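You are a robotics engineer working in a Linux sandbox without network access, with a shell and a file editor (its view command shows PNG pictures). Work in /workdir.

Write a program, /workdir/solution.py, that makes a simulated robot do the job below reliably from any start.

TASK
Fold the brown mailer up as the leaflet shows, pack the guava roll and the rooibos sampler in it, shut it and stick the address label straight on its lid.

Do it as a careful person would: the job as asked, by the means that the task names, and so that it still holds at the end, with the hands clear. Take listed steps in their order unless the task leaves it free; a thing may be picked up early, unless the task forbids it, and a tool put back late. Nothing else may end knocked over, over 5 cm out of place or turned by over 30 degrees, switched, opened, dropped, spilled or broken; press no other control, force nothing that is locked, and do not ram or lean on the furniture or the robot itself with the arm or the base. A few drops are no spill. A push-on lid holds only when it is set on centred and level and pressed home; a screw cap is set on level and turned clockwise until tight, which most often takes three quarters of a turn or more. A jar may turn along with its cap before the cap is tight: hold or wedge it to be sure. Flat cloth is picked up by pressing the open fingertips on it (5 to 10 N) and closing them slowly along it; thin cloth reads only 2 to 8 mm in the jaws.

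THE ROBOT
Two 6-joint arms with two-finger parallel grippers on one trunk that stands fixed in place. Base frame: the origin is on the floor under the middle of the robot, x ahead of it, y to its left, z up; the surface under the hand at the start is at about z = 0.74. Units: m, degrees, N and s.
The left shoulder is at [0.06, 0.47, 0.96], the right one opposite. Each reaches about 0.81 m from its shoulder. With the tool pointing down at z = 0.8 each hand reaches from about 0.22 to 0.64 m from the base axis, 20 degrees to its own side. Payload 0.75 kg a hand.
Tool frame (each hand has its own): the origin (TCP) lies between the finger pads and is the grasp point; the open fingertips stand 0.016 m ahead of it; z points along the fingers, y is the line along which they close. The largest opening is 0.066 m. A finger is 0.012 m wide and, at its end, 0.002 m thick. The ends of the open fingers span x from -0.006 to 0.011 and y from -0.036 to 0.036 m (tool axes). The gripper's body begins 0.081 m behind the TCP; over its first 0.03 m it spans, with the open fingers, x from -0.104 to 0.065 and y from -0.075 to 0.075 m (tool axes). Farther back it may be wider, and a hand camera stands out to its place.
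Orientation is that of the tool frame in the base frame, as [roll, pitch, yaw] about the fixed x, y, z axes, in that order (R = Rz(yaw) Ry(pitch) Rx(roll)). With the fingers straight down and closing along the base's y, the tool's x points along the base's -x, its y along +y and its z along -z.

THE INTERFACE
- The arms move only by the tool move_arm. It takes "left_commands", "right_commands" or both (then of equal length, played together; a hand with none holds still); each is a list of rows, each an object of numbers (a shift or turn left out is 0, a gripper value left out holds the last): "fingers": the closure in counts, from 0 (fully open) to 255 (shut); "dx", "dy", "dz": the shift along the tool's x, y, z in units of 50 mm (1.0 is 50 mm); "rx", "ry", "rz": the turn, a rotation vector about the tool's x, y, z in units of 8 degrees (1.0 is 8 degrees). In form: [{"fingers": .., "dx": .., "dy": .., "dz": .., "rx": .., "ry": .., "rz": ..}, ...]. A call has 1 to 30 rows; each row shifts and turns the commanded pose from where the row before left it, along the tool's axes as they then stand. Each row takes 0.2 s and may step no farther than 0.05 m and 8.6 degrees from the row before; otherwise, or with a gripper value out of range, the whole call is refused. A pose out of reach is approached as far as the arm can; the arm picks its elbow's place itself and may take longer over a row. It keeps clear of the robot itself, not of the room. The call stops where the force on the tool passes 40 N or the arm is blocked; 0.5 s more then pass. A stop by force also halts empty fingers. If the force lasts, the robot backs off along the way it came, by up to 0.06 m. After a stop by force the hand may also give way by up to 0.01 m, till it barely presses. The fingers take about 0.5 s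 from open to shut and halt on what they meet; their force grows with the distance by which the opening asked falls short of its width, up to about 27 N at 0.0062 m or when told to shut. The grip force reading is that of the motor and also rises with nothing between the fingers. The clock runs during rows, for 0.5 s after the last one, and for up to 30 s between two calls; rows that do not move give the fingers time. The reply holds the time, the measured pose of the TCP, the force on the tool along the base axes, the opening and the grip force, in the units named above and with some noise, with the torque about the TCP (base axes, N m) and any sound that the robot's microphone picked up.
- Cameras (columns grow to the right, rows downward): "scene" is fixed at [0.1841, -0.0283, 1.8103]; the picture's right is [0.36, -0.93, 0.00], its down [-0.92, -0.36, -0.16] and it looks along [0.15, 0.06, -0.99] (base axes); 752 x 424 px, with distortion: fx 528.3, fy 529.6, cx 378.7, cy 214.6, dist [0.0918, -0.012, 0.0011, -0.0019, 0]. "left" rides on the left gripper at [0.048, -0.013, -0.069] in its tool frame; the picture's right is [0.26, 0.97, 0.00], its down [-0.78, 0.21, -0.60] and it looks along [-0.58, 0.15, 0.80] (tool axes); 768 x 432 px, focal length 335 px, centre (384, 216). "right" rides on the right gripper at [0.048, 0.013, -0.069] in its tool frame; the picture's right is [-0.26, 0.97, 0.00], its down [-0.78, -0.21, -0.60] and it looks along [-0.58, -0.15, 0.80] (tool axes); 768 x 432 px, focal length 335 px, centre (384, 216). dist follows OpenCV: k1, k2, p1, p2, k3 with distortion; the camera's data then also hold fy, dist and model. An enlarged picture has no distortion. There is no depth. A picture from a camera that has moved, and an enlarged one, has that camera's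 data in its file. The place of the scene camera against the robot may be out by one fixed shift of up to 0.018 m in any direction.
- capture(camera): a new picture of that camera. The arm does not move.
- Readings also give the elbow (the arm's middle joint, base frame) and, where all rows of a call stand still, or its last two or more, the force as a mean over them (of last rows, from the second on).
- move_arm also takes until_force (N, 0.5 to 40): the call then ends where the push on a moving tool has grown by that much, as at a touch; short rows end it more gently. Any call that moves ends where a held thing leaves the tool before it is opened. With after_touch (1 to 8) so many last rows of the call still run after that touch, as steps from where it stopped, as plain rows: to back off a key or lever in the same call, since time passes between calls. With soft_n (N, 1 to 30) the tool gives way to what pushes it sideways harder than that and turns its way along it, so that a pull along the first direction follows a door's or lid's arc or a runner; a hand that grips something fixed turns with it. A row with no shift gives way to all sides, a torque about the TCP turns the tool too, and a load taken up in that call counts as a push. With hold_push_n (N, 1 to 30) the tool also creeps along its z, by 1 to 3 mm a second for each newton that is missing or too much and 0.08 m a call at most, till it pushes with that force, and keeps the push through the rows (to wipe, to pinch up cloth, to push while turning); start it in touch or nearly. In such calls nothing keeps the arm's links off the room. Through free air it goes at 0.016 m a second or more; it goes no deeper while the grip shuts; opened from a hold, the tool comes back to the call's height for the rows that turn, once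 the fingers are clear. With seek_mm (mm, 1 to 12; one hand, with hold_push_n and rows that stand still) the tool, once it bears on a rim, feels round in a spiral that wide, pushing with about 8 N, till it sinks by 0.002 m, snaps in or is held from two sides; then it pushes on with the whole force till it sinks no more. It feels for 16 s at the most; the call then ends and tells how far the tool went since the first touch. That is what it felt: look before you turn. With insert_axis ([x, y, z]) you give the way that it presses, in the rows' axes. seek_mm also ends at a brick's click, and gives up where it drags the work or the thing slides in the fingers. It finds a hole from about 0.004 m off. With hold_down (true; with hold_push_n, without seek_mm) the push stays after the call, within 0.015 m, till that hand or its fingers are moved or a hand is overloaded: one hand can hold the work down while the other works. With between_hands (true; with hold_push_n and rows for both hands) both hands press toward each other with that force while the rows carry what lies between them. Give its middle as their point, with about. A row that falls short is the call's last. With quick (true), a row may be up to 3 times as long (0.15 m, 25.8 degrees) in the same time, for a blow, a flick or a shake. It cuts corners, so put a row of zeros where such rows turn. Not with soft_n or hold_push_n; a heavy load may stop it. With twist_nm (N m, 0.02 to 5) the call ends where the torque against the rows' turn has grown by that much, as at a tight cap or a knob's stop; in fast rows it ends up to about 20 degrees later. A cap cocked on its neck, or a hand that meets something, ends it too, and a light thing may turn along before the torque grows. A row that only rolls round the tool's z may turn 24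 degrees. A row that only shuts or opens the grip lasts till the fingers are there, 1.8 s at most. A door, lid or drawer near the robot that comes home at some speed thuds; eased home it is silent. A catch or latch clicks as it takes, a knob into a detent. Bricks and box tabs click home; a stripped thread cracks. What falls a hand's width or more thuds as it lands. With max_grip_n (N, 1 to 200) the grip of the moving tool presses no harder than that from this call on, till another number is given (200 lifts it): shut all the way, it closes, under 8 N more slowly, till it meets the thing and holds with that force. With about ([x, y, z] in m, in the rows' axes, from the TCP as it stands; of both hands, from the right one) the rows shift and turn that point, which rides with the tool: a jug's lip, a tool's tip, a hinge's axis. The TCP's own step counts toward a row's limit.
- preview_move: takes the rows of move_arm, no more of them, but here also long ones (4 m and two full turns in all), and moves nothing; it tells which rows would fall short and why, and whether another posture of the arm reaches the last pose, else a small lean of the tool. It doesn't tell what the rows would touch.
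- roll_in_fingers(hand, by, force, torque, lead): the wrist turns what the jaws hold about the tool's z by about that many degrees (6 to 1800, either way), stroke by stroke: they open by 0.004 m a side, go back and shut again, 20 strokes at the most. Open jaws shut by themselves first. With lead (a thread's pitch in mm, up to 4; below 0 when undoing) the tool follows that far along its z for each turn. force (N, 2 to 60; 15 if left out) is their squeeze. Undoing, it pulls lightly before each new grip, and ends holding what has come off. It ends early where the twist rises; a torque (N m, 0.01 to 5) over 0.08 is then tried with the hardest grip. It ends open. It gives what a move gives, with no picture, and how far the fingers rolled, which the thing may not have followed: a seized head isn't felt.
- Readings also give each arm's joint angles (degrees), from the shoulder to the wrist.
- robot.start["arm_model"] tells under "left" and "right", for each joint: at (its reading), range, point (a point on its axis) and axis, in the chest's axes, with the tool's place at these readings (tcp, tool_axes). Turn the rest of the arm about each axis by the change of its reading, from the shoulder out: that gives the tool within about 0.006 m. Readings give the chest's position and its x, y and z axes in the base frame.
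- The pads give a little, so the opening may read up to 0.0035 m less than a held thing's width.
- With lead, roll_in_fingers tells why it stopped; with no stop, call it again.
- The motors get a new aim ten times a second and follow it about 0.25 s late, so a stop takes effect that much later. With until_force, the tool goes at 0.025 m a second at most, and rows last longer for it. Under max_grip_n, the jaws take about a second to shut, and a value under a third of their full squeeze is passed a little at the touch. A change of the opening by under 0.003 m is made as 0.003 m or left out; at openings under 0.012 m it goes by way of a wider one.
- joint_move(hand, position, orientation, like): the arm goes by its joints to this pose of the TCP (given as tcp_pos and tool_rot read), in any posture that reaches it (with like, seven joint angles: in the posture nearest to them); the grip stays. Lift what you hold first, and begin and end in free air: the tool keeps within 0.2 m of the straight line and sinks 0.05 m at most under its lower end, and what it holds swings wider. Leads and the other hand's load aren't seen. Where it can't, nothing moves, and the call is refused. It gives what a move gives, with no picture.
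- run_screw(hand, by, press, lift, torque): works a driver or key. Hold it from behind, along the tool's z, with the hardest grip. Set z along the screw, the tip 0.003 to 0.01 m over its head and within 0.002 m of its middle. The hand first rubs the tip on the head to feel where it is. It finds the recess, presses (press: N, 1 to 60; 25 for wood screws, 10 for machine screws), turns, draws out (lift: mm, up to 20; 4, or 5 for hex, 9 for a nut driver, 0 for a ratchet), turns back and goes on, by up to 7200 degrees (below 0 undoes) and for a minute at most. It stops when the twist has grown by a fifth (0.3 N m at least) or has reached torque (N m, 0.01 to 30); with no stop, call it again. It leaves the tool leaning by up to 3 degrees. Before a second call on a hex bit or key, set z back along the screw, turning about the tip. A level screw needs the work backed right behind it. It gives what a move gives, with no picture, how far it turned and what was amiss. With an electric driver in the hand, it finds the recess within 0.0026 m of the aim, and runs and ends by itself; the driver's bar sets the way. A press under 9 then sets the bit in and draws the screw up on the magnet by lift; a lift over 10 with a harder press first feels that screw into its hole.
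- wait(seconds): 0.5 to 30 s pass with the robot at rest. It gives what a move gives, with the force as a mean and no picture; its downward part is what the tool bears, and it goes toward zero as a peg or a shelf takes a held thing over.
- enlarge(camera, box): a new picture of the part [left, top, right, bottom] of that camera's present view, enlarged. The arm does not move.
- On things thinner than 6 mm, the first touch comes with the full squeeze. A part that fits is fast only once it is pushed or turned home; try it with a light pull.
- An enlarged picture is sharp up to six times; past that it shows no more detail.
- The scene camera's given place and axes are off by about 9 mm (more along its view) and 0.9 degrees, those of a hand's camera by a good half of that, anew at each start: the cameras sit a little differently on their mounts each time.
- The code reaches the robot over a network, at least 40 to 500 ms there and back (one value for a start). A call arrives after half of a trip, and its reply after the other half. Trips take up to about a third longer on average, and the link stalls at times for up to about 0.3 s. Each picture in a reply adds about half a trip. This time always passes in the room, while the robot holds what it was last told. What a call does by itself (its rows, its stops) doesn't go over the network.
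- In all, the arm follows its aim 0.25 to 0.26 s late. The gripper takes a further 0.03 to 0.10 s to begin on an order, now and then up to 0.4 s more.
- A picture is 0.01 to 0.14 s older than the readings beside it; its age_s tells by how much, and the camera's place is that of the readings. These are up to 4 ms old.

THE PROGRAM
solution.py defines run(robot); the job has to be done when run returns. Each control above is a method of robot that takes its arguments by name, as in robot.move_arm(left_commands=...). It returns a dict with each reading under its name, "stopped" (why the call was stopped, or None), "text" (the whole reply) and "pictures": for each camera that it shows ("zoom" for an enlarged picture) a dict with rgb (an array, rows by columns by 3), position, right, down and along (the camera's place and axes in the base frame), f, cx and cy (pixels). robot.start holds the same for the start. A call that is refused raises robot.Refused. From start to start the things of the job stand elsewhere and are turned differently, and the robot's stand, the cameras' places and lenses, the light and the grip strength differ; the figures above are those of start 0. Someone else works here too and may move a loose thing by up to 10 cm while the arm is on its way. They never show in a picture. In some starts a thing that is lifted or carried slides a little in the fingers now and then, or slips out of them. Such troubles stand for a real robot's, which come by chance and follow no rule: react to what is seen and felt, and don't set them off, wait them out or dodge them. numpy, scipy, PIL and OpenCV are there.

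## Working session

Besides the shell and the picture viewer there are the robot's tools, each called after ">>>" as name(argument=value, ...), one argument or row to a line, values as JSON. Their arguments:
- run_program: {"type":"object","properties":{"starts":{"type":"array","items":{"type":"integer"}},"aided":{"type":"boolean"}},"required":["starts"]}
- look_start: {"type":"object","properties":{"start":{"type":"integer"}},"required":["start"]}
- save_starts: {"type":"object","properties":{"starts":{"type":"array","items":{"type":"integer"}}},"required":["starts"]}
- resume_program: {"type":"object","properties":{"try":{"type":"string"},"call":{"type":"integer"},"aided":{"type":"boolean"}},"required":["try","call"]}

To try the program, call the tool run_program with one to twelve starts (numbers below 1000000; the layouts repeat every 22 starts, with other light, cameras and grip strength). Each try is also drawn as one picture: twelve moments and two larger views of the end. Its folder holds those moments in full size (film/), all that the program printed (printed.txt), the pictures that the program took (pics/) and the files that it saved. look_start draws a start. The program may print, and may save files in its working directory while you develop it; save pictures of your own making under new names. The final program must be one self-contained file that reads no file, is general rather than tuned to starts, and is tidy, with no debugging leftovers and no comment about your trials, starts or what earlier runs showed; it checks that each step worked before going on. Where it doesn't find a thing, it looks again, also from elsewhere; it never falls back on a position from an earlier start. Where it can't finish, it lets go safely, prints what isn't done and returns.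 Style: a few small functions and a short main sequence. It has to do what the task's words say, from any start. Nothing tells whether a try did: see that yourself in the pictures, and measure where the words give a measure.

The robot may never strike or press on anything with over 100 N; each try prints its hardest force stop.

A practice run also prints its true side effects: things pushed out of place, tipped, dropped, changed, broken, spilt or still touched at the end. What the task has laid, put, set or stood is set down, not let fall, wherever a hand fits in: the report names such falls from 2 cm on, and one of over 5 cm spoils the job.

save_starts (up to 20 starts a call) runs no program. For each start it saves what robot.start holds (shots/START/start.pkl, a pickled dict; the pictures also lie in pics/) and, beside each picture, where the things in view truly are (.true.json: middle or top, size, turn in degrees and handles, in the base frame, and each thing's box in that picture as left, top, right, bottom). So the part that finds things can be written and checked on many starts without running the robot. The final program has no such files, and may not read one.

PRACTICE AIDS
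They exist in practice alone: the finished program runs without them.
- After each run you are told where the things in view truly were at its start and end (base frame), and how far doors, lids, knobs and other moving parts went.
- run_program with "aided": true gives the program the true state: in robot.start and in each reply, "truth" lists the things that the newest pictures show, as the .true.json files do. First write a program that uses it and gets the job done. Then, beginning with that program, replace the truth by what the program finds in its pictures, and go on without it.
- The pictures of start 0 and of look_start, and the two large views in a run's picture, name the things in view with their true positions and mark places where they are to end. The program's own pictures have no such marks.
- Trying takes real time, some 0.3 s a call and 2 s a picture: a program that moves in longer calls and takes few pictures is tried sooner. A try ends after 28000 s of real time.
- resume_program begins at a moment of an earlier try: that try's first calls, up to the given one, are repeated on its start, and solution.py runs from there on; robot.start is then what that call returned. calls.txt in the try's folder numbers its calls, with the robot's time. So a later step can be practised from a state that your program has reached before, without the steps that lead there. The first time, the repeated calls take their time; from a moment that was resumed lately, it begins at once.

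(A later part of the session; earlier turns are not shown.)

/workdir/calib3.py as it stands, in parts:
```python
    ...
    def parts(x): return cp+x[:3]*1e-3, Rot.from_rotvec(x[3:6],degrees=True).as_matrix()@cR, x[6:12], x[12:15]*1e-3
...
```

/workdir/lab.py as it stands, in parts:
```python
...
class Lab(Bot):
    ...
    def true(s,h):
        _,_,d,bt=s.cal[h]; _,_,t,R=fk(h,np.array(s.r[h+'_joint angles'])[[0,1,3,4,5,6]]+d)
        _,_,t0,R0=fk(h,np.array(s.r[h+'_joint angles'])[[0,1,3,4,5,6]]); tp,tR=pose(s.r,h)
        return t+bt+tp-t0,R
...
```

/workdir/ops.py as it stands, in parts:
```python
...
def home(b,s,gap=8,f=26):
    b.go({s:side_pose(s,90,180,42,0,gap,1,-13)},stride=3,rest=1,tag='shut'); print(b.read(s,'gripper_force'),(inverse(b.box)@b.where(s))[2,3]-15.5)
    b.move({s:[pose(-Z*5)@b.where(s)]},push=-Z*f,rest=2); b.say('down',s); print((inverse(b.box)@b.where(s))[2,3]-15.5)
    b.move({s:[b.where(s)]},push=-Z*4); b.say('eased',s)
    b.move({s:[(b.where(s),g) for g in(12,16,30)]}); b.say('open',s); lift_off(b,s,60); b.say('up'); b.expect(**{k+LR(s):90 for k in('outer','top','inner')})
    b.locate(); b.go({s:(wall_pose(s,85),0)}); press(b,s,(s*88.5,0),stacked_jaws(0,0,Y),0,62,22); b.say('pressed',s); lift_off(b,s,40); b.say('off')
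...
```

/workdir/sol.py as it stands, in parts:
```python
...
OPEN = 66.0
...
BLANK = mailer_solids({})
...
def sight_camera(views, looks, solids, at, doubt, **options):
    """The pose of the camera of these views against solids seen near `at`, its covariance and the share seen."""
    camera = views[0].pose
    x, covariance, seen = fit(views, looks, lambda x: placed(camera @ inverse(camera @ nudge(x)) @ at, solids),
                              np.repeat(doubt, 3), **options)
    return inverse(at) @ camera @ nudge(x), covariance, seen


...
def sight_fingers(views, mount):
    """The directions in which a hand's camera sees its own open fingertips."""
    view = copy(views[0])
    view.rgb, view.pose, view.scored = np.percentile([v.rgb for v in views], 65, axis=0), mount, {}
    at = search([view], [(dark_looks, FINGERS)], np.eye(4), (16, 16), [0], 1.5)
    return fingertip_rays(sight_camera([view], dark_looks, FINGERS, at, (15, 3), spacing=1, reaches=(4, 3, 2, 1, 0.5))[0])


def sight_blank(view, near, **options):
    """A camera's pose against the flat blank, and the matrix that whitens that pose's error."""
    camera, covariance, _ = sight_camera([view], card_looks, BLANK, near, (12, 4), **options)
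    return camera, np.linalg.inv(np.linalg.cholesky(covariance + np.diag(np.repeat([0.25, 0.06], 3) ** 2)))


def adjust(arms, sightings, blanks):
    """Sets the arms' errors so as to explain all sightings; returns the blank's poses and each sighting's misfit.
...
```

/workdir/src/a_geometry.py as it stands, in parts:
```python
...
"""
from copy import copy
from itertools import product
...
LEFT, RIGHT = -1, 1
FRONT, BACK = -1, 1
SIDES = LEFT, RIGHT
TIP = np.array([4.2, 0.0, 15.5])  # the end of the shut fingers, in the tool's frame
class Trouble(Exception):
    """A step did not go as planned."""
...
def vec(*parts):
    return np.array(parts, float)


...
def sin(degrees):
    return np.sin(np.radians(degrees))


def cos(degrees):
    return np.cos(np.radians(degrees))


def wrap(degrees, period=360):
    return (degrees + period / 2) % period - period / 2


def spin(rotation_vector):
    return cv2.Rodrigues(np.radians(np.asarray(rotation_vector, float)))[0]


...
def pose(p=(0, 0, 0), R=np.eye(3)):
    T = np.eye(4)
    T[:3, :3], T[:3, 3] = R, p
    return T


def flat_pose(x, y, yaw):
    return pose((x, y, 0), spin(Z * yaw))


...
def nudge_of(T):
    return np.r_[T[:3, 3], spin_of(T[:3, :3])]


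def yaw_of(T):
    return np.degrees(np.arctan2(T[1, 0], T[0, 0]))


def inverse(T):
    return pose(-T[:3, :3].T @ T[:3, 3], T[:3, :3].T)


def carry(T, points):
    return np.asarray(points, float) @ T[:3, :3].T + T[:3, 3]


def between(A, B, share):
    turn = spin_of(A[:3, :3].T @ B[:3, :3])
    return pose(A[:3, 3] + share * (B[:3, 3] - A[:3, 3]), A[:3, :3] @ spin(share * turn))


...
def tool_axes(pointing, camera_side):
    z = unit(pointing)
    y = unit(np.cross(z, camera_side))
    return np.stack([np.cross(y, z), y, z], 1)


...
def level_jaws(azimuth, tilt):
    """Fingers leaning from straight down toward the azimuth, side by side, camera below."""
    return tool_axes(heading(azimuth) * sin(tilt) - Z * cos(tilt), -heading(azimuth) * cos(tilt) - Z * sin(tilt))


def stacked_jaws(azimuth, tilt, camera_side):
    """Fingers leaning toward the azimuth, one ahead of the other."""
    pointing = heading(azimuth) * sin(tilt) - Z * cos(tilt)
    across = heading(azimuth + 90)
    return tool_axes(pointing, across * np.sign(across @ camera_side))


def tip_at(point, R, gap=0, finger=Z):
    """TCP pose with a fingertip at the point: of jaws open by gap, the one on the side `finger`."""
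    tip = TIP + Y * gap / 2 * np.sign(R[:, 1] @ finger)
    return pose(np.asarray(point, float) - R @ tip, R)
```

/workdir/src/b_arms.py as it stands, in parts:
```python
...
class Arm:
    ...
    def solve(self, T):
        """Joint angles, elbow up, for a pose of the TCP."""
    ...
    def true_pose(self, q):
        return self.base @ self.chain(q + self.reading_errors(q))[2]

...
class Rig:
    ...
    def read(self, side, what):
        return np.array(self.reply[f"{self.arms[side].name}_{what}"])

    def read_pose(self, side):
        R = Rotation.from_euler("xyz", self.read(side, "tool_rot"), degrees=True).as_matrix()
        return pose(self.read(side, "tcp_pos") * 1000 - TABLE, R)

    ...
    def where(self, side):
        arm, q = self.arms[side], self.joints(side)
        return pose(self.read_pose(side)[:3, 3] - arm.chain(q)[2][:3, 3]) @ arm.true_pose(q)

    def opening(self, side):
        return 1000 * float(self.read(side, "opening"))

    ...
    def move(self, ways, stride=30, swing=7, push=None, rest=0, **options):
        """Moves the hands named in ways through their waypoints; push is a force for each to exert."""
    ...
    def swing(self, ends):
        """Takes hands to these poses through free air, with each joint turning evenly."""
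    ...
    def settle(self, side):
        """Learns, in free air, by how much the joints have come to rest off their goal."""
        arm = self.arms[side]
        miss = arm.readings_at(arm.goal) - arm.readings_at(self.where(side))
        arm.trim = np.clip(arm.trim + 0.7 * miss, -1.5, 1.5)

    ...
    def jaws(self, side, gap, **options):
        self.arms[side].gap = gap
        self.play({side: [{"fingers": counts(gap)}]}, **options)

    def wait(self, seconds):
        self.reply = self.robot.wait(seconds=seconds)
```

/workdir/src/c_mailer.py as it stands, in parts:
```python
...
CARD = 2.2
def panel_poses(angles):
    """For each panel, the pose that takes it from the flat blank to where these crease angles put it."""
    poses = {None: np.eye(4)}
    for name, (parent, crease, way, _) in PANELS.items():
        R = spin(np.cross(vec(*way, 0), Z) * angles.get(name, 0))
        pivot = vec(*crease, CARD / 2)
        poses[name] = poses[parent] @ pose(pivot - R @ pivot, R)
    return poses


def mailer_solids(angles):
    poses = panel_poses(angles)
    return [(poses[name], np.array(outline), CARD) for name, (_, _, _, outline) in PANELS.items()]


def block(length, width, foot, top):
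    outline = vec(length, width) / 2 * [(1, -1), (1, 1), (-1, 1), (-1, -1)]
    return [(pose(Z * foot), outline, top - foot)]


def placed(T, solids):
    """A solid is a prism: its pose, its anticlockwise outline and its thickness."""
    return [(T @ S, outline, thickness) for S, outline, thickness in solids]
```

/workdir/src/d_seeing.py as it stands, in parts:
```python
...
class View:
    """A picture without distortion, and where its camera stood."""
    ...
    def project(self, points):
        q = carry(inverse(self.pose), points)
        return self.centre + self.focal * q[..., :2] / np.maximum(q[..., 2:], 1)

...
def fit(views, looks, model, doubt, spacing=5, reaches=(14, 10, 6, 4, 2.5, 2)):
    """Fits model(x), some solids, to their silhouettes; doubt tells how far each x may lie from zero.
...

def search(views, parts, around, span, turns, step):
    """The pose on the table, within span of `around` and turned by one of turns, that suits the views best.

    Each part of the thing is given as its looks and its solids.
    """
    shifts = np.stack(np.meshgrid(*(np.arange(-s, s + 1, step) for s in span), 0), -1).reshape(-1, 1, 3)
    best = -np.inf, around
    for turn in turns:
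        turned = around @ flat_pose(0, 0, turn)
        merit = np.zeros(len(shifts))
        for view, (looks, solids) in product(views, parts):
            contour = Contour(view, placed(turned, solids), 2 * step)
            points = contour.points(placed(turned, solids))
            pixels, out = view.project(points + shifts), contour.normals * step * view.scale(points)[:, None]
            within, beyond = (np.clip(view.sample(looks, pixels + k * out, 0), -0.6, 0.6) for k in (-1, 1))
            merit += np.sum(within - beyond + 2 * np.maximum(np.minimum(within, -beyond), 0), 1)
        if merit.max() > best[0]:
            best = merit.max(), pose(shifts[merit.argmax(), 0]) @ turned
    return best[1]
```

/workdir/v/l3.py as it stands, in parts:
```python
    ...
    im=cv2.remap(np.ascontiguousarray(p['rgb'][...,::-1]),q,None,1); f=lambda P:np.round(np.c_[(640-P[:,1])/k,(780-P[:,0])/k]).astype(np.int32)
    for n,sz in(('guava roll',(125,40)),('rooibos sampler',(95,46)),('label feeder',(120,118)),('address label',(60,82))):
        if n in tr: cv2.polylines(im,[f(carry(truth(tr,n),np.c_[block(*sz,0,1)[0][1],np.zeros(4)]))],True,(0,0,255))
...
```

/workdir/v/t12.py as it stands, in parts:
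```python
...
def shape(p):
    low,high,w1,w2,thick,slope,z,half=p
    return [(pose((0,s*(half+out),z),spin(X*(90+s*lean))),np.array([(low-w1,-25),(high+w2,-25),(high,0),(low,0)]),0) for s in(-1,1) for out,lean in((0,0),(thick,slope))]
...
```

```bash
cd /workdir; cat > src/f_bench.py <<'E'
# ---------------------------------------------------------------- the bench

def inward(side, azimuth, tilt):
    """Level jaws leaning in from one side of the mailer; a positive azimuth points toward its back."""
    return level_jaws(90 + side * (90 - azimuth), tilt)


def stance(side, u, v, w, azimuth, tilt, roll):
    return tip_at((side * u, v, w), inward(side, azimuth, tilt) @ spin(Z * side * roll))


AHEAD = flat_pose(330, 0, -90)
PARKED = (500, -60, 270, 70, 0, 0)
STANDBY = (255, -20, 160, 10, 10, 0)
LOOKOUTS = [(400, -90, 270, 55, 0, 0), (480, 20, 250, 0, 0, 0), (300, -60, 230, 100, 0, 0), (200, -20, 230, 30, 0, 0)]
FIRST_SURVEY = [(150, 40, 190, 0, 0, 0), (30, -40, 120, 0, 15, -90), (30, 60, 110, 2, 35, 90),
                (110, 80, 140, 0, 75, 180), (170, -10, 100, 20, 10, 0)]
SECOND_SURVEY = [(170, 120, 110, -15, 20, 0), (90, 130, 130, 0, 0, 68), (120, 120, 120, 0, 70, 160),
                 (50, 10, 140, 60, 35, 180), (60, 30, 90, 10, 10, -80), (200, 40, 70, 5, 25, 0)]


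class Thing:
    """A loose thing: the hand on whose side it lies, its parts (looks, solids) and the turns it may have."""

    def __init__(self, name, side, parts, turns):
        self.name, self.side, self.parts, self.turns = name, side, parts, turns

    def rim(self, at):
        """Points round its footprint."""
        T, outline, _ = self.parts[-1][1][0]
        points = np.linspace(outline, np.roll(outline, 1, 0), 8).reshape(-1, 2)
        return carry(at @ T, np.c_[points, np.zeros(len(points))])


class Bench(Rig):
    """The arms and what is known of the things before them. Poses are in the mailer's frame unless one is given."""

    def __init__(self, robot):
        super().__init__(robot)
        self.scene = View(robot.start["pictures"]["scene"])
        for side, arm in self.arms.items():
            arm.mount = arm.told_mount = inverse(self.read_pose(side)) @ View(robot.start["pictures"][arm.name]).pose
        self.box = AHEAD
        self.angles = {}
        self.places = {}
        self.sightings, self.blanks = [], []

    def go(self, ways, frame=None, **options):
        ways = {side: way if isinstance(way, list) else [way] for side, way in ways.items()}
        self.move({side: [self.in_world(end, frame) for end in way] for side, way in ways.items()}, **options)

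    def fly(self, ends, frame=None):
        self.swing({side: self.in_world(end, frame) for side, end in ends.items()})

    def in_world(self, end, frame):
        return moved(self.box if frame is None else frame, end)

    def press(self, side, point, R, force, gap=0):
        """Sets the fingertips gently on a point and leaves them pressing there."""
        at = tip_at(point, R)
        self.go({side: [(pose(12 * Z - 35 * R[:, 2]) @ at, gap), pose(8 * Z) @ at]})
        self.go({side: pose(Z) @ at}, stride=3)
        self.go({side: at}, push=-Z * force)

    def lift(self, side, height):
        self.move({side: [pose(Z * height) @ self.arms[side].goal]})

    def expect_grip(self, side, least, most, what):
        if not least < self.opening(side) < most:
            raise Trouble(f"the fingers do not have {what}")

    def stand_by(self, *sides):
        self.fly({side: (stance(side, *STANDBY), OPEN) for side in sides}, flat_pose(*self.box[:2, 3], -90))

    def let_go(self, side):
        """Eases off, frees whatever the hand holds and draws it back along its fingers."""
        arm = self.arms[side]
        self.move({side: [arm.goal]})
        if arm.gap < self.opening(side) - 1:
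            self.jaws(side, min(OPEN, self.opening(side) + 25), max_grip_n=200)
        if carry(arm.goal, TIP)[2] < 150:
            self.move({side: [arm.goal @ pose(-75 * Z)]}, stride=15)
        self.stand_by(side)

    def hand_view(self, side):
        arm = self.arms[side]
        self.reply = self.robot.capture(camera=arm.name)
        view = View(self.reply["pictures"][arm.name])
        view.pose = self.where(side) @ arm.mount
        return view

    def scene_view(self, at, length, width):
        """The scene camera's picture of so much of the table round `at`."""
        corners = self.scene.project(carry(at, vec(length, width, 200) / 2 * list(product((-1, 1), (-1, 1), (0, 1)))))
        size = vec(*self.scene.rgb.shape[1::-1])
        low = np.clip(corners.min(0), 0, size - 60)
        box = [int(edge) for edge in (*low, *np.clip(corners.max(0), low + 60, size))]
        view = View(self.robot.enlarge(camera="scene", box=box)["pictures"]["zoom"])
        view.pose = self.scene.pose
        return view

    def spot_blank(self):
        view = self.scene_view(AHEAD @ pose(95 * Y), 720, 560)
        at = search([view], [(card_looks, BLANK)], AHEAD, (150, 250), range(-70, 71, 4), 10)
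        at, seen = refine([view], card_looks, BLANK, at)
        if seen < 0.15:
            raise Trouble("the mailer is not to be seen")
        return view, at

    def survey(self, stances):
        """Calibrates arms and cameras on the flat blank, by looking at it from several sides."""
        self.fly({side: (stance(side, *PARKED), OPEN) for side in SIDES}, AHEAD)
        _, self.box = self.spot_blank()
        shots = []
        for side in SIDES:
            for numbers in stances:
                self.fly({side: stance(side, *numbers)}, pose(Y * self.box[1, 3] / 3) @ AHEAD)
                shots.append((side, self.hand_view(side), self.arms[side].solve(self.read_pose(side))))
            self.fly({side: stance(side, *PARKED)}, AHEAD)
        view, at = self.spot_blank()
        if apart(at, self.box) > 5:
            raise Trouble("the mailer has been moved")
        self.calibrate(shots)
        self.scene.pose = self.box @ sight_camera([view], card_looks, BLANK, at, (15, 0.8))[0]

    def calibrate(self, shots):
        self.blanks.append(self.box)
        for rough in (True, False):
            fresh = []
            for side, view, q in shots:
                view.pose, near = self.arms[side].true_pose(q) @ self.arms[side].mount, self.blanks[-1]
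                if rough and not self.sightings:
                    near = search([view], [(card_looks, BLANK)], near, (70, 70), range(-9, 10, 3), 7)
                sighting = sight_blank(view, near, reaches=(14, 10, 6, 4, 2) if rough else (5, 3, 2, 1.5))
                fresh.append((side, q, len(self.blanks) - 1, *sighting))
            self.blanks, misfits = adjust(self.arms, self.sightings + fresh, self.blanks)
            for side, arm in self.arms.items():
                arm.tip_rays = sight_fingers([view for s, view, _ in shots if s == side], arm.mount)
                arm.goal = self.where(side)
        if np.percentile(misfits, 85) > 5:
            raise Trouble("the cameras do not agree on the mailer")
        self.sightings += fresh
        self.box = self.blanks[-1]

    def look(self, *unknown, doubt=8):
        """Updates the mailer's pose and the angles of its creases; nothing is assumed of the unknown ones."""
        views = [self.scene_view(self.box @ pose(50 * Y), 560, 460)] + [self.hand_view(side) for side in SIDES]

        def cover(name, angle):
            solids = placed(self.box, mailer_solids({**self.angles, name: angle}))
            return sum(view.cover(solids, card_looks) for view in views)

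        def model(x):
            angles = {name: angle + change for (name, angle), change in zip(self.angles.items(), x[3:])}
            return self.box @ flat_pose(*x[:3]), angles

        self.box = search(views, [(card_looks, mailer_solids(self.angles))], self.box, (24, 24), (-6, -3, 0, 3, 6), 6)
        for name in unknown:
            self.angles[name] = max(range(0, 121, 8), key=lambda angle: cover(name, angle))
        x, _, seen = fit(views, card_looks, lambda x: placed(model(x)[0], mailer_solids(model(x)[1])),
                         [10, 10, 4] + [doubt] * len(self.angles))
        self.box, self.angles = model(x)
        return views, seen

    def spot(self, thing, around, span, *more_views):
        """Tells whether the thing is seen within span of that pose, and notes its place if so."""
        views = [self.hand_view(thing.side), *more_views]
        at, seen = refine(views, *thing.parts[0], search(views, thing.parts, around, span, thing.turns, 6))
        if seen > 0.45:
            self.places[thing] = at
        return seen > 0.45

    def find(self, thing):
        """Looks for a thing all over its hand's side of the table, from one place after another."""
        half = AHEAD @ pose((thing.side * 260, 80, 0))
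        for numbers in LOOKOUTS:
            self.fly({thing.side: (stance(thing.side, *numbers), OPEN)}, AHEAD)
            if self.spot(thing, half, (230, 350), self.scene_view(half, 760, 540)):
                return self.places[thing]
        raise Trouble(f"the {thing.name} is not to be seen")

    def clear_place(self, x, least, most, room):
        """A place for the mailer, at x and a y between the limits, where nothing lies in the room that it needs."""
        rims = np.vstack([thing.rim(at) for thing, at in self.places.items()])

        def merit(y):
            u, v, _ = carry(inverse(flat_pose(x, y, -90)), rims).T
            gap = min(np.max([u0 - u, u - u1, v0 - v, v - v1], 0).min() for u0, u1, v0, v1 in room)
            return min(gap, 30) - abs(y - (least + most) / 2) / 20

        return flat_pose(x, max(range(least, most + 1, 5), key=merit), -90)
E
cat > src/g_folding.py <<'E'
# ---------------------------------------------------------------- folding the tray
# For each stage: the mailer's x, the y within the arms' reach, and the room (u, u, v, v) that it and the hands need.

FLAT_STAGE = (315, -90, 85, [(-220, 240, -60, 60), (-145, 145, -118, 118), (-180, 135, 160, 210)])
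SIDE_STAGE = {LEFT: (430, -95, 90, [(-240, 222, -60, 60), (-145, 145, -118, 60)]),
              RIGHT: (415, -60, 100, [(-100, 270, -60, 60)])}
PACKING_STAGE = (385, -30, 70, [(-140, 215, -60, 130)])
FRONT_WALL, BACK_WALL, LEFT_WING = ("wall", FRONT), ("wall", BACK), ("wing", LEFT)


def arc(crease, out, angle, radius, under=0):
    """The point on, or so far under, a panel that lay flat along `out` and is raised by the angle."""
    return vec(*crease) + (out * cos(angle) + Z * sin(angle)) * radius + (out * sin(angle) - Z * cos(angle)) * under


def square_up(b):
    """Drags the flat blank square to the robot, with a fingertip of each hand on it."""
    _, b.box = b.spot_blank()
    goal, skew = b.clear_place(*FLAT_STAGE), wrap(yaw_of(b.box) + 90)

    def on_blank(at, height):
        spots = {s: carry(at, (s * 116, 84 if s * skew < 10 else 15, height)) for s in SIDES}
        return {s: [(tip_at(spots[s], AHEAD[:3, :3] @ inward(s, 15, 32)), 0)] for s in SIDES}

    b.swing({s: way[0] for s, way in on_blank(b.box, 110).items()})
    b.move(on_blank(b.box, 12))
    b.move(on_blank(b.box, 4), stride=3)
    b.move(on_blank(b.box, 3), push=-6 * Z)
    track = [on_blank(between(b.box, goal, share), 3) for share in (0.25, 0.5, 0.75, 1)]
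    b.move({s: [at[s][0] for at in track] for s in SIDES}, push=-6 * Z, stride=10)
    lag = {s: (carry(b.arms[s].goal, TIP) - carry(b.where(s), TIP)) * (X + Y) for s in SIDES}
    b.move({s: [pose(lag[s]) @ b.arms[s].goal] for s in SIDES}, push=-6 * Z, stride=4)
    b.move({s: [pose(3 * Z) @ b.where(s), pose(90 * Z) @ b.where(s)] for s in SIDES})
    b.box = goal
    b.stand_by(*SIDES)
    _, b.box = b.spot_blank()
    if apart(b.box, goal) > 14:
        raise Trouble("the mailer did not come along")


def wing_grip(wall, lid, wing, slant, out=25):
    """The left hand pinching the left wing, with back wall and lid at these slopes and the wing at this angle."""
    along, face = vec(0, cos(lid), sin(lid)), vec(0, -sin(lid), cos(lid))
    outward = face * sin(wing) - X * cos(wing)
    point = arc((-82.3, 56.6, 1.5), Y, wall, 59) + 70 * along + out * outward
    return tip_at(point, tool_axes(-outward * cos(slant) - along * sin(slant), along))


def pinch_flat_wing(b):
    """Rubs the left wing's edge up with a finger pad, gets a finger under it and pinches it."""
    def at_edge(angle, radius, tilt, camera, raised=0):
        return tip_at(arc((-82.3, 185, 1.5 + raised), -X, angle, radius), stacked_jaws(0, tilt, camera), OPEN, -X)

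    b.fly({RIGHT: (tip_at((35, 185, 110), level_jaws(150, 40)), 0)})
    b.press(RIGHT, (35, 185, 4), level_jaws(150, 40), 13)
    b.angles.update({BACK_WALL: 0, "lid": 0})
    b.look()
    b.fly({LEFT: at_edge(0, 62, 10, -Y, 90)})
    b.go({LEFT: at_edge(0, 62, 10, -Y, 12)}, rest=1)
    b.settle(LEFT)
    b.go({LEFT: at_edge(0, 62, 10, -Y, -2.5)}, stride=4)
    b.go({LEFT: at_edge(0, 36, 10, -Y, -2.5)}, stride=6)
    b.go({LEFT: [at_edge(angle, 36 + angle / 10, 10, -Y) for angle in range(8, 51, 7)] + [at_edge(35, 68, 10, -Y)]})
    b.lift(LEFT, 60)
    b.fly({LEFT: at_edge(15, 68, 52, Y, 70)})
    b.go({LEFT: [at_edge(15, 68, 52, Y), at_edge(4, 62, 52, Y)]})
    b.go({LEFT: [at_edge(*place, 52, Y) for place in ((2, 42), (15, 40), (28, 36), (36, 24))]}, stride=6)
    b.go({LEFT: (wing_grip(0, 0, 38, 0), 0)}, stride=11, rest=2)
    b.expect_grip(LEFT, 1, 8, "the wing")
    b.lift(RIGHT, 50)


def crease_front_wall(b):
    """Holds the front wall down and tips the rest up by the wing, which leaves the wall's edge off the table."""
    def tipped(angle, wing, slant):
        return turned_about(vec(0, -56.6, 1.5), X * angle) @ wing_grip(0, 0, wing, slant)

    b.fly({RIGHT: (tip_at((-10, -72, 50), level_jaws(-90, 0)), 0)})
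    b.press(RIGHT, (-10, -72, 3), level_jaws(-90, 0), 18)
    b.go({LEFT: [tipped(*numbers) for numbers in ((8, 30, 3), (18, 15, 7), (30, 5, 10), (40, 0, 10), (50, 0, 10))]},
         stride=15)
    b.wait(4)
    b.go({LEFT: [tipped(35, 3, 10), tipped(22, 10, 8)]})
    b.lift(RIGHT, 50)
    b.go({LEFT: wing_grip(8, 8, 28, 5)})
    b.stand_by(RIGHT)
    b.angles.update({FRONT_WALL: 20, BACK_WALL: 6, "lid": 0, LEFT_WING: 28})
    b.look()


def raise_back_wall(b):
    """Folds the back wall far over by the wing, so that it springs back to about upright."""
    b.look(BACK_WALL)
    pinch_flat_wing(b)
    crease_front_wall(b)
    b.fly({RIGHT: (tip_at((200, 0, 100), level_jaws(0, 0)), OPEN)})
    b.press(RIGHT, (200, 0, 3), level_jaws(0, 0), 16, OPEN)
    fold = [(30, 25, 15, 10), (60, 56, 0, 14), (90, 86, -4, 14), (120, 116, -8, 14), (140, 134, -8, 14)]
    b.go({LEFT: [wing_grip(*numbers) for numbers in fold + [(152, 144, -8, 14)]]}, stride=15)
    b.wait(30)
    b.expect_grip(LEFT, 1, 8, "the wing")
    upright = wing_grip(86, 86, 6, 14)
    b.go({LEFT: [wing_grip(wall, wall - 4, -4, 14) for wall in (140, 120, 105)] + [upright]})
    b.lift(RIGHT, 110)
    b.stand_by(RIGHT)
    b.go({LEFT: pose(15 * Z) @ upright})
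    b.box = b.clear_place(*SIDE_STAGE[LEFT])
    b.go({LEFT: pose(15 * Z) @ upright}, stride=20)
    b.go({LEFT: upright}, stride=6, rest=2)
    b.angles.update({BACK_WALL: 84, LEFT_WING: 8})
    b.let_go(LEFT)
    b.look(BACK_WALL)
    if b.angles[BACK_WALL] < 65:
        raise Trouble("the back wall does not stand")


def raise_front_wall(b):
    """Gets a finger under the front wall and folds it far over."""
    def under(angle, radius, raised=0):
        return tip_at(arc((-60, -56.6, 1.5 + raised), -Y, angle, radius, 1.5), stacked_jaws(110, 40, X), OPEN, -Y)

    b.fly({LEFT: (tip_at((-160, 10, 70), level_jaws(0, 45)), 0)})
    b.press(LEFT, (-104, 18, 3), level_jaws(0, 45), 20)
    b.look()
    b.fly({RIGHT: under(10, 66, 70)})
    b.go({RIGHT: under(8, 68)})
    b.go({RIGHT: under(7, 50)}, stride=6)
    b.go({RIGHT: [under(angle, 47) for angle in (30, 60, 90, 120, 140, 158)]}, stride=8)
    b.wait(30)
    b.go({RIGHT: [under(125, 48), under(100, 52), under(75, 56), under(70, 90)]}, stride=12)
    b.angles[FRONT_WALL] = 85
    b.stand_by(RIGHT)
    b.let_go(LEFT)
    b.look(FRONT_WALL)
    if b.angles[FRONT_WALL] < 60:
        raise Trouble("the front wall does not stand")


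def wall_grip(side, height=28):
    return tip_at((side * 90, -18, height), stacked_jaws(0, 0, Y))


def grip_wall(b, side):
    b.fly({side: (wall_grip(side, 95), 40)})
    b.go({side: wall_grip(side)})
    b.jaws(side, 0)
    b.expect_grip(side, 4, 14, "the side wall")


def shift(b, stage):
    """Carries the mailer by its left wall to a clear place for this stage."""
    b.look()
    goal = b.clear_place(*stage)
    grip_wall(b, LEFT)
    b.go({LEFT: wall_grip(LEFT, 36)})
    b.box = goal
    b.go({LEFT: wall_grip(LEFT, 36)}, stride=20, swing=4)
    b.go({LEFT: wall_grip(LEFT)}, stride=4, rest=1)
    b.let_go(LEFT)
    b.look()
    if apart(b.box, goal) > 22:
        raise Trouble("the mailer did not come along")


def steady(b, side):
    """Holds the mailer down with one hand: by that side's wall once it stands, else by the floor."""
    if ("inner", side) in b.angles:
        grip_wall(b, side)
        b.go({side: wall_grip(side, 27)}, push=-8 * Z, rest=2)
    else:
        R = stacked_jaws(90 + 90 * side, 20, Y)
        b.fly({side: (tip_at((side * 85, -12, 90), R), 0)})
        b.press(side, (side * 60, -12, 3), R, 16)
    b.look()


EAR_SWEEP = {BACK: [(-20, -22, 48, 12), (20, -10, 50, 13), (55, 4, 52, 16), (90, 5, 52, 19), (125, 9, 52, 16),
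                    (155, 14, 52, 12)],
             FRONT: [(-20, 26, 46, 11), (20, 22, 46, 12), (55, 16, 46, 16), (90, 10, 46, 19), (125, 0, 46, 16),
                     (155, -12, 48, 12)]}


def fold_ears(b, side):
    """Sweeps both ears of one side far in, low down where their walls do not yield."""
    def behind(end, angle, azimuth, tilt, height):
        offset = spin(-Z * side * end * angle) @ vec(side * 44, end * 5, 0)
        return tip_at(vec(side * 90, end * 57.5, height) + offset, inward(side, azimuth, tilt))

    clear = tip_at((side * 165, 0, 80), inward(side, 5, 46))
    b.fly({side: (clear, 0)})
    for end in (BACK, FRONT):
        sweep = [behind(end, *numbers) for numbers in EAR_SWEEP[end]]
        b.go({side: [pose((side * 25, 0, 62)) @ sweep[0], sweep[0]]}, rest=1)
        b.settle(side)
        b.go({side: sweep[1:]}, stride=10)
        b.wait(8)
        b.go({side: [sweep[4], sweep[3], pose((side * 25, 0, 10)) @ sweep[3], clear]}, stride=15)
        b.angles["ear", side, end] = 92


def straighten_walls(b, side):
    """Pushes the back and front walls past upright, which makes up for what they have sunk."""
    R = inward(side, -15, 52)
    outside, behind, over = (tip_at((side * u, v, 124), R) for u, v in ((165, 105), (112, 105), (112, 48)))
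    b.go({side: [outside, behind]})
    b.go({side: over}, stride=10)
    b.go({side: [behind, outside]})
    R = inward(side, 25, 44)
    outside, before, over = (tip_at((side * u, v, w), R) for u, v, w in ((140, -85, 80), (78, -80, 48), (78, -55, 48)))
    b.go({side: [outside, before]})
    b.go({side: over}, stride=6)
    b.go({side: [before, outside]})


def on_side(side, outer, inner, radius, tilt, sunk=0, gap=OPEN, leading=False):
    """A fingertip under the inner side wall, with the outer wall raised and the inner one bent by these angles."""
    out = X * side
    top = arc(arc((side * 93.3, -8, 1.5 - sunk), out, outer, 59.1), out, outer + min(90, 0.7 * inner), 6.8)
    point = arc(top, out, outer + inner, radius, 1.5)
    if inner > 60:
        gap = min(gap, (96 - side * point[0]) / cos(tilt))
    return tip_at(point, stacked_jaws(90 + side * (90 - 0.6 * tilt), tilt, Y), gap, -out if leading else out), gap


def raise_side(b, side):
    """Rubs the side's edge up with a finger pad and folds the side upright."""
    b.fly({side: on_side(side, 35, 0, 90, 8)})
    for angle in (9, 4):
        b.go({side: on_side(side, angle, 0, 71, 8)}, rest=1)
        b.settle(side)
    b.go({side: on_side(side, -0.6, 0, 70, 8)}, stride=4)
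    b.go({side: on_side(side, -0.6, 0, 47, 8)}, stride=6)
    lift = [(10, 49, 8), (25, 51, 10), (45, 50, 12), (70, 47, 14), (94, 44, 14)]
    b.go({side: [on_side(side, angle, 0, radius, tilt) for angle, radius, tilt in lift]}, stride=10)
    b.wait(2)
    b.go({side: [on_side(side, 60, 0, 50, 14), on_side(side, 36, 0, 64, 14), on_side(side, 40, 0, 95, 14)]}, stride=15)
    b.look(("outer", side))


def roll_side(b, side):
    """Straddles the raised side, rolls its inner wall down over the ears and presses its tabs home."""
    def at(*numbers, **options):
        return on_side(side, *numbers, leading=True, **options)

    b.go({side: [moved(pose((side * 15, 0, height)), at(36, 0, 64, 14)) for height in (45, 0)]})
    b.go({side: [at(50, 0, 50, 15), at(70, 0, 46, 20), at(90, 0, 42, 25)]}, stride=10)
    roll = [(30, 25, 0), (60, 25, 2), (90, 20, 4), (115, 12, 8), (140, 5, 11), (160, 0, 13)]
    b.go({side: [at(90, inner, 42, tilt, sunk) for inner, tilt, sunk in roll]}, stride=8)
    b.go({side: at(90, 180, 42, 0, 13, gap=8)}, stride=3, rest=1)
    b.move({side: [pose(-5 * Z) @ b.where(side)]}, push=-26 * Z, rest=2)
    b.move({side: [b.where(side)]}, push=-4 * Z)
    b.move({side: [(b.where(side), gap) for gap in (12, 16, 30)]})
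    b.angles.update({("outer", side): 90, ("top", side): 84, ("inner", side): 96})
    b.let_go(side)


def fold_side(b, side):
    steady(b, -side)
    fold_ears(b, side)
    straighten_walls(b, side)
    for _ in range(3):
        if b.angles.get(("outer", side), 0) < 25:
            raise_side(b, side)
    if b.angles["outer", side] < 25:
        raise Trouble("the side does not come up")
    roll_side(b, side)
    b.let_go(-side)
    b.look(("outer", side))
    if b.angles["outer", side] < 78:
        raise Trouble("the side wall has not locked")
E
cat > src/h_packing.py <<'E'
# ---------------------------------------------------------------- packing and shutting

GUAVA = Thing("guava roll", LEFT, [(green_looks, block(125, 40, 0, 17))], range(0, 180, 6))
ROOIBOS = Thing("rooibos sampler", LEFT, [(red_looks, block(95, 46, 0, 18))], range(0, 180, 6))


def pick_up(b, thing, width):
    """Takes a pack by its long sides, looking at it again on the way down."""
    at = b.find(thing)
    camera_side = at[:3, 0] * np.sign(at[:3, 0] @ (b.arms[LEFT].shoulder - at[:3, 3]))

    def over(back, height):
        along = b.places[thing][:3, 0] * np.sign(b.places[thing][:3, 0] @ camera_side)
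        return tip_at(b.places[thing][:3, 3] + back * along + height * Z, tool_axes(-Z, along))

    for back, height in ((50, 120), (10, 45)):
        b.swing({LEFT: over(back, height)})
        at = b.places[thing]
        if not b.spot(thing, at, (30, 30)):
            raise Trouble(f"the {thing.name} has been moved")
    b.move({LEFT: [over(0, 25)]}, rest=1)
    b.settle(LEFT)
    b.move({LEFT: [over(0, 6)]}, stride=6)
    b.jaws(LEFT, 0, max_grip_n=6)
    b.expect_grip(LEFT, width - 7, width + 5, f"the {thing.name}")


def pack(b, thing, width, v, level, tilt):
    """Lays a pack in the tray at this level, with the hand leaning clear of the lid."""
    b.look()
    pick_up(b, thing, width)
    b.lift(LEFT, 90)
    down = turned_about(vec(0, v - width / 2, level), X * tilt) @ tip_at((0, v, level + 6), tool_axes(-Z, -X))
    beside, above = (pose((u, front, 90 - level)) @ down for u, front in ((-130, -45), (0, -30)))
    b.fly({LEFT: beside})
    b.go({LEFT: above})
    b.go({LEFT: [pose((0, -14, 45)) @ down, pose((0, -3, 12)) @ down]}, stride=15, rest=1)
    b.settle(LEFT)
    b.go({LEFT: down}, stride=4)
    b.expect_grip(LEFT, width - 7, width + 5, f"the {thing.name}")
    b.jaws(LEFT, width + 9, max_grip_n=200)
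    b.go({LEFT: [pose((0, -8, 25)) @ down, above, (between(above, beside, 0.35), OPEN)]}, stride=15)
    packed = b.spot(thing, b.box @ pose(level * Z), (30, 30))
    b.go({LEFT: beside})
    b.stand_by(LEFT)
    if not packed:
        raise Trouble(f"the {thing.name} is not in the mailer")


def lid_frame(lid):
    """The lid's crease, with z along the lid when it has come so far forward from upright."""
    return pose((0, 56.6, 60.5), spin(X * lid))


def at_lid(side, u, front, gap, yaw=0, lid=0):
    """A hand reaching in from the side, its front finger so far before the lid."""
    R = spin(Z * side * yaw) @ tool_axes(-side * X * cos(10) - Z * sin(10), Z)
    return lid_frame(lid) @ tip_at((side * u, -front, 68), R, gap, -Y), gap


def at_wing(side, angle, gap, yaw=0, lid=0):
    return at_lid(side, 82.3 + 38 * cos(angle) + 2 * sin(angle), 38 * sin(angle) - 2 * cos(angle), gap, yaw, lid)


def fold_flap(b):
    """Holds the lid with the left hand and folds its flap far down with the right."""
    def behind(angle, azimuth):
        return tip_at(arc((50, 56.6, 170), Y, 90 + angle, 42, 4), inward(RIGHT, azimuth, 58))

    b.fly({LEFT: at_lid(LEFT, 165, 14, 34), RIGHT: (pose((30, 15, 40)) @ behind(-20, -15), 0)})
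    b.go({LEFT: at_lid(LEFT, 66, 14, 28)}, stride=15)
    b.jaws(LEFT, 0)
    b.expect_grip(LEFT, 1, 12, "the lid")
    b.go({RIGHT: behind(-20, -15)})
    b.go({RIGHT: [behind(*numbers) for numbers in ((20, -15), (55, -8), (90, 0), (120, 10), (150, 20))]}, stride=10)
    b.wait(8)
    b.go({RIGHT: [behind(120, 10), behind(85, 0), pose((100, 0, 15)) @ behind(85, 0)]})
    b.angles["flap"] = 85


def pinch_wing_flat(b, side):
    sweep = [(20, 45, 15), (55, 50, 10), (90, 50, 5), (120, 38), (150, 23), (176, 0)]
    b.go({side: at_wing(side, -25, 40, 15)})
    b.go({side: [at_wing(side, *numbers) for numbers in sweep]}, stride=8, rest=1)
    b.expect_grip(side, 4, 12, "the wing folded against the lid")


def fold_lid_edges(b):
    """Folds the flap and both wings, and creases the lid's hinge while the wings are held."""
    b.look()
    fold_flap(b)
    b.fly({RIGHT: at_lid(RIGHT, 160, -18, 40, 15)})
    pinch_wing_flat(b, RIGHT)
    b.jaws(LEFT, 28)
    b.go({LEFT: [at_lid(LEFT, 150, 14, 28), at_lid(LEFT, 150, -18, 40, 15)]})
    pinch_wing_flat(b, LEFT)
    b.go({s: [at_wing(s, 176, 0, lid=lid) for lid in (15, 30, 45, 58)] for s in SIDES}, swing=4)
    b.wait(14)
    b.go({s: at_wing(s, 176, 0, lid=34) for s in SIDES}, swing=4)
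    ease = [(150, 26), (120, 41), (90, 50), (70, 50)]
    b.go({s: [at_wing(s, *numbers, lid=34) for numbers in ease] + [at_lid(s, 150, 38, 50, lid=34)] for s in SIDES},
         stride=10)
    b.angles.update({"lid": 30, ("wing", LEFT): 102, ("wing", RIGHT): 102})
    b.stand_by(*SIDES)


def shut_lid(b):
    """Straddles the fold between lid and flap, steers the flap in behind the front wall and presses the lid home."""
    def astride(lid, lean, gap):
        R = spin(X * (lid + lean - 90)) @ inward(RIGHT, 0, 35)
        return tip_at(carry(lid_frame(lid), (15, 1.5, 59.5)), R, gap, Y), gap

    b.look()
    b.fly({RIGHT: moved(pose((100, 10, 30)), astride(22, 35, OPEN))})
    b.go({RIGHT: [moved(pose((0, 15, 25)), astride(22, 35, OPEN)), astride(22, 35, OPEN)]}, rest=1)
    b.settle(RIGHT)
    tuck = [(32, 30, OPEN), (45, 29, 62), (52, 36, 47), (60, 36, 47), (66, 36, 47), (72, 36, 47), (76, 14, OPEN),
            (84, 6, OPEN), (91, 0, OPEN)]
    for numbers in tuck:
        b.go({RIGHT: astride(*numbers)}, stride=5, swing=4)
    b.go({RIGHT: astride(91, 0, OPEN)}, push=-15 * Z, rest=2)
    b.angles["lid"] = 90
    b.lift(RIGHT, 50)
    b.stand_by(RIGHT)
    b.look("lid")
    if b.angles["lid"] + b.angles[BACK_WALL] < 172:
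        raise Trouble("the lid does not stay shut")
E
cat > src/i_label.py <<'E'
# ---------------------------------------------------------------- the label

LABEL = Thing("address label", RIGHT, [(white_looks, block(60, 82, 75, 75.2)),
                                       (dark_looks, placed(pose(42 * Y), block(120, 118, 0, 75)))], range(-48, 49, 6))


def label_grip(v, height, gap, pitch=72):
    """Fingers pitched down toward the label's front end, the nearer one's tip at v."""
    return tip_at((0, v, height), spin(-X * pitch) @ tool_axes(Y, X), gap, -Y), gap


def peel_label(b):
    """Turns up the end of the label that overhangs its feeder, pinches it and peels the label off."""
    at = b.find(LABEL)
    b.fly({RIGHT: moved(pose(40 * X), label_grip(-45, 135, OPEN))}, at)
    if not b.spot(LABEL, at, (30, 30)):
        raise Trouble("the label has been moved")
    at = b.places[LABEL]
    b.go({RIGHT: [label_grip(-48, 95, 60), label_grip(-48, 75, 60)]}, at, stride=10, rest=1)
    b.settle(RIGHT)
    pinch = [(-48, 63, 60), (-38, 63, 60), (-33, 75, 50), (-29, 84, 30), (-28, 86, 0)]
    b.go({RIGHT: [label_grip(*numbers) for numbers in pinch]}, at, stride=3, rest=2)
    b.go({RIGHT: [label_grip(-18, 112, 0), label_grip(5, 160, 0)]}, at, stride=5)


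def dab(b, places):
    """Presses the label onto the lid at these places along it."""
    R = inward(LEFT, -10, 35)
    for v in places:
        b.go({LEFT: tip_at((0, v, 70), R)}, stride=15)
        b.go({LEFT: tip_at((0, v, 60), R)}, stride=3, push=-5 * Z)
        b.go({LEFT: tip_at((0, v, 70), R)})


def stick_label(b):
    b.look()
    peel_label(b)
    b.go({RIGHT: label_grip(-22, 135, 0, 26)}, rest=1)
    b.settle(RIGHT)
    b.go({RIGHT: [label_grip(v, height, 0, 26) for v, height in ((-17, 92), (-20, 78), (-22, 66))]}, stride=3)
    b.fly({LEFT: (tip_at((-40, 30, 120), inward(LEFT, -10, 35)), 0)})
    dab(b, (34, 23, 12))
    b.go({RIGHT: label_grip(-22, 66, 16, 26)}, rest=1)
    b.go({RIGHT: [label_grip(-45, 70, 16, 26), label_grip(-62, 85, 16, 26)]}, stride=3)
    b.lift(RIGHT, 70)
    b.stand_by(RIGHT)
    dab(b, (2, -8, -18, -27, -36))
    b.let_go(LEFT)
E
cat > src/z_main.py <<'E'
# ---------------------------------------------------------------- the job

def find_things(b):
    for thing in (GUAVA, ROOIBOS, LABEL):
        b.find(thing)


STEPS = [
    ("find the mailer", Bench.survey, FIRST_SURVEY),
    ("find the packs and the label", find_things),
    ("lay the mailer square", square_up),
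    ("measure the mailer", Bench.survey, SECOND_SURVEY),
    ("raise the back wall", raise_back_wall),
    ("raise the front wall", raise_front_wall),
    ("fold the left side", fold_side, LEFT),
    ("make room on the right", shift, SIDE_STAGE[RIGHT]),
    ("fold the right side", fold_side, RIGHT),
    ("set the tray between the hands", shift, PACKING_STAGE),
    ("pack the guava roll", pack, GUAVA, 40, 9, 3, 19),
    ("pack the rooibos sampler", pack, ROOIBOS, 46, 16, 20, 23),
    ("fold the flap and the wings", fold_lid_edges),
    ("shut the lid", shut_lid),
    ("stick the label on", stick_label),
]


def attempt(b, what, step, *details):
    """Tries a step up to four times, with the hands drawn clear after each failure."""
    for _ in range(4):
        try:
            step(b, *details)
            return True
        except (Trouble, b.robot.Refused) as trouble:
            print(f"Trying to {what}: {trouble}")
        for side in SIDES:
            with suppress(Trouble, b.robot.Refused):
                b.let_go(side)
    return False


def run(robot):
    bench = Bench(robot)
    for done, step in enumerate(STEPS):
        if not attempt(bench, *step):
            print("Not done:", "; ".join(what for what, *_ in STEPS[done:]))
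            return
    print("The mailer is folded, packed, shut and labelled.")
E
python - <<'E'
p='src/a_geometry.py'; t=open(p).read()
t=t.replace("from copy import copy","from contextlib import suppress\nfrom copy import copy")
t=t.replace('''def between(A, B, share):''','''def turned_about(pivot, rotation_vector):
    return pose(pivot, spin(rotation_vector)) @ pose(-pivot)


def moved(T, waypoint):
    """A waypoint is a pose of the TCP, or such a pose and the gap between the fingers."""
    return (T @ waypoint[0], waypoint[1]) if isinstance(waypoint, tuple) else T @ waypoint


def apart(A, B):
    """How far two poses differ, a degree counting as two millimetres."""
    return np.linalg.norm(nudge_of(inverse(A) @ B) * np.repeat([1, 2], 3))


def between(A, B, share):''')
open(p,'w').write(t)
p='src/c_mailer.py'; t=open(p).read()
t=t.replace('''        R = spin(np.cross(vec(*way, 0), Z) * angles.get(name, 0))
        pivot = vec(*crease, CARD / 2)
        poses[name] = poses[parent] @ pose(pivot - R @ pivot, R)
''','''        poses[name] = poses[parent] @ turned_about(vec(*crease, CARD / 2), vec(way[1], -way[0], 0) * angles.get(name, 0))
''')
open(p,'w').write(t)
p='src/d_seeing.py'; t=open(p).read()
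t=t.replace('''def search(views''','''def refine(views, looks, solids, at):
    """The exact pose of solids that stand about at `at`, and the share of their silhouette that is seen there."""
    x, _, seen = fit(views, looks, lambda x: placed(at @ flat_pose(*x), solids), (20, 20, 8))
    return at @ flat_pose(*x), seen


def search(views''')
open(p,'w').write(t)
E
cat build.py; sed -n 1,53p dev.py | grep -n "def "; ls runs | tail -12; python - <<'E'
import json,glob
for t in json.load(open(glob.glob('/workdir/shots/21/pics/*scene.true.json')[0]))['things'][:4]: print(t)
E
```

```text
import glob,sys
def text(): return '\n\n'.join(open(f).read().rstrip()+'\n' for f in sorted(glob.glob('/workdir/src/*.py')))
if __name__=='__main__':
    open(sys.argv[1] if len(sys.argv)>1 else '/workdir/sol.py','w').write(text())
4:def rot(axis,deg): 
6:def pose(r,h):
8:def rows(p0,R0,p1,R1,n):
16:def nrows(p0,R0,p1,R1,step,ang):
19:    def __init__(s,robot):
21:    def go(s,step=0.04,ang=8,fingers=None,**t):
32:    def shot(s,cam,box=None,tag=''):
38:    def save(s): pickle.dump(s.shots,open('shots.pkl','wb'))
39:def project(p,X):
45:def rect(p,O,a,b,ar,br,res):
50:def thing(tr,n):
051_start21
052_start21
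053_start21
054_start21
055_start21
057_start11
057_start17
057_start2
057_start21
057_start44
057_start5
057_start9
{'name': 'brown mailer', 'centre': [0.325, -0.013, 0.741], 'size': [0.186, 0.113, 0.003], 'yaw': -91.0, 'tilt': 0, 'foot_top_z': [0.74, 0.743], 'box': [359, 228, 433, 274]}
{'name': 'guava roll', 'centre': [0.374, 0.287, 0.748], 'size': [0.125, 0.04, 0.017], 'yaw': 177.0, 'tilt': 0, 'foot_top_z': [0.74, 0.757], 'box': [268, 215, 287, 263]}
{'name': 'brown mailer inside', 'top': [0.329, -0.013, 0.743], 'size': [0.142, 0.086], 'yaw': -91.0}
{'name': 'rooibos sampler', 'centre': [0.407, 0.42, 0.749], 'size': [0.095, 0.046, 0.018], 'yaw': 110.0, 'tilt': 0, 'foot_top_z': [0.74, 0.758], 'box': [206, 215, 247, 246]}
```

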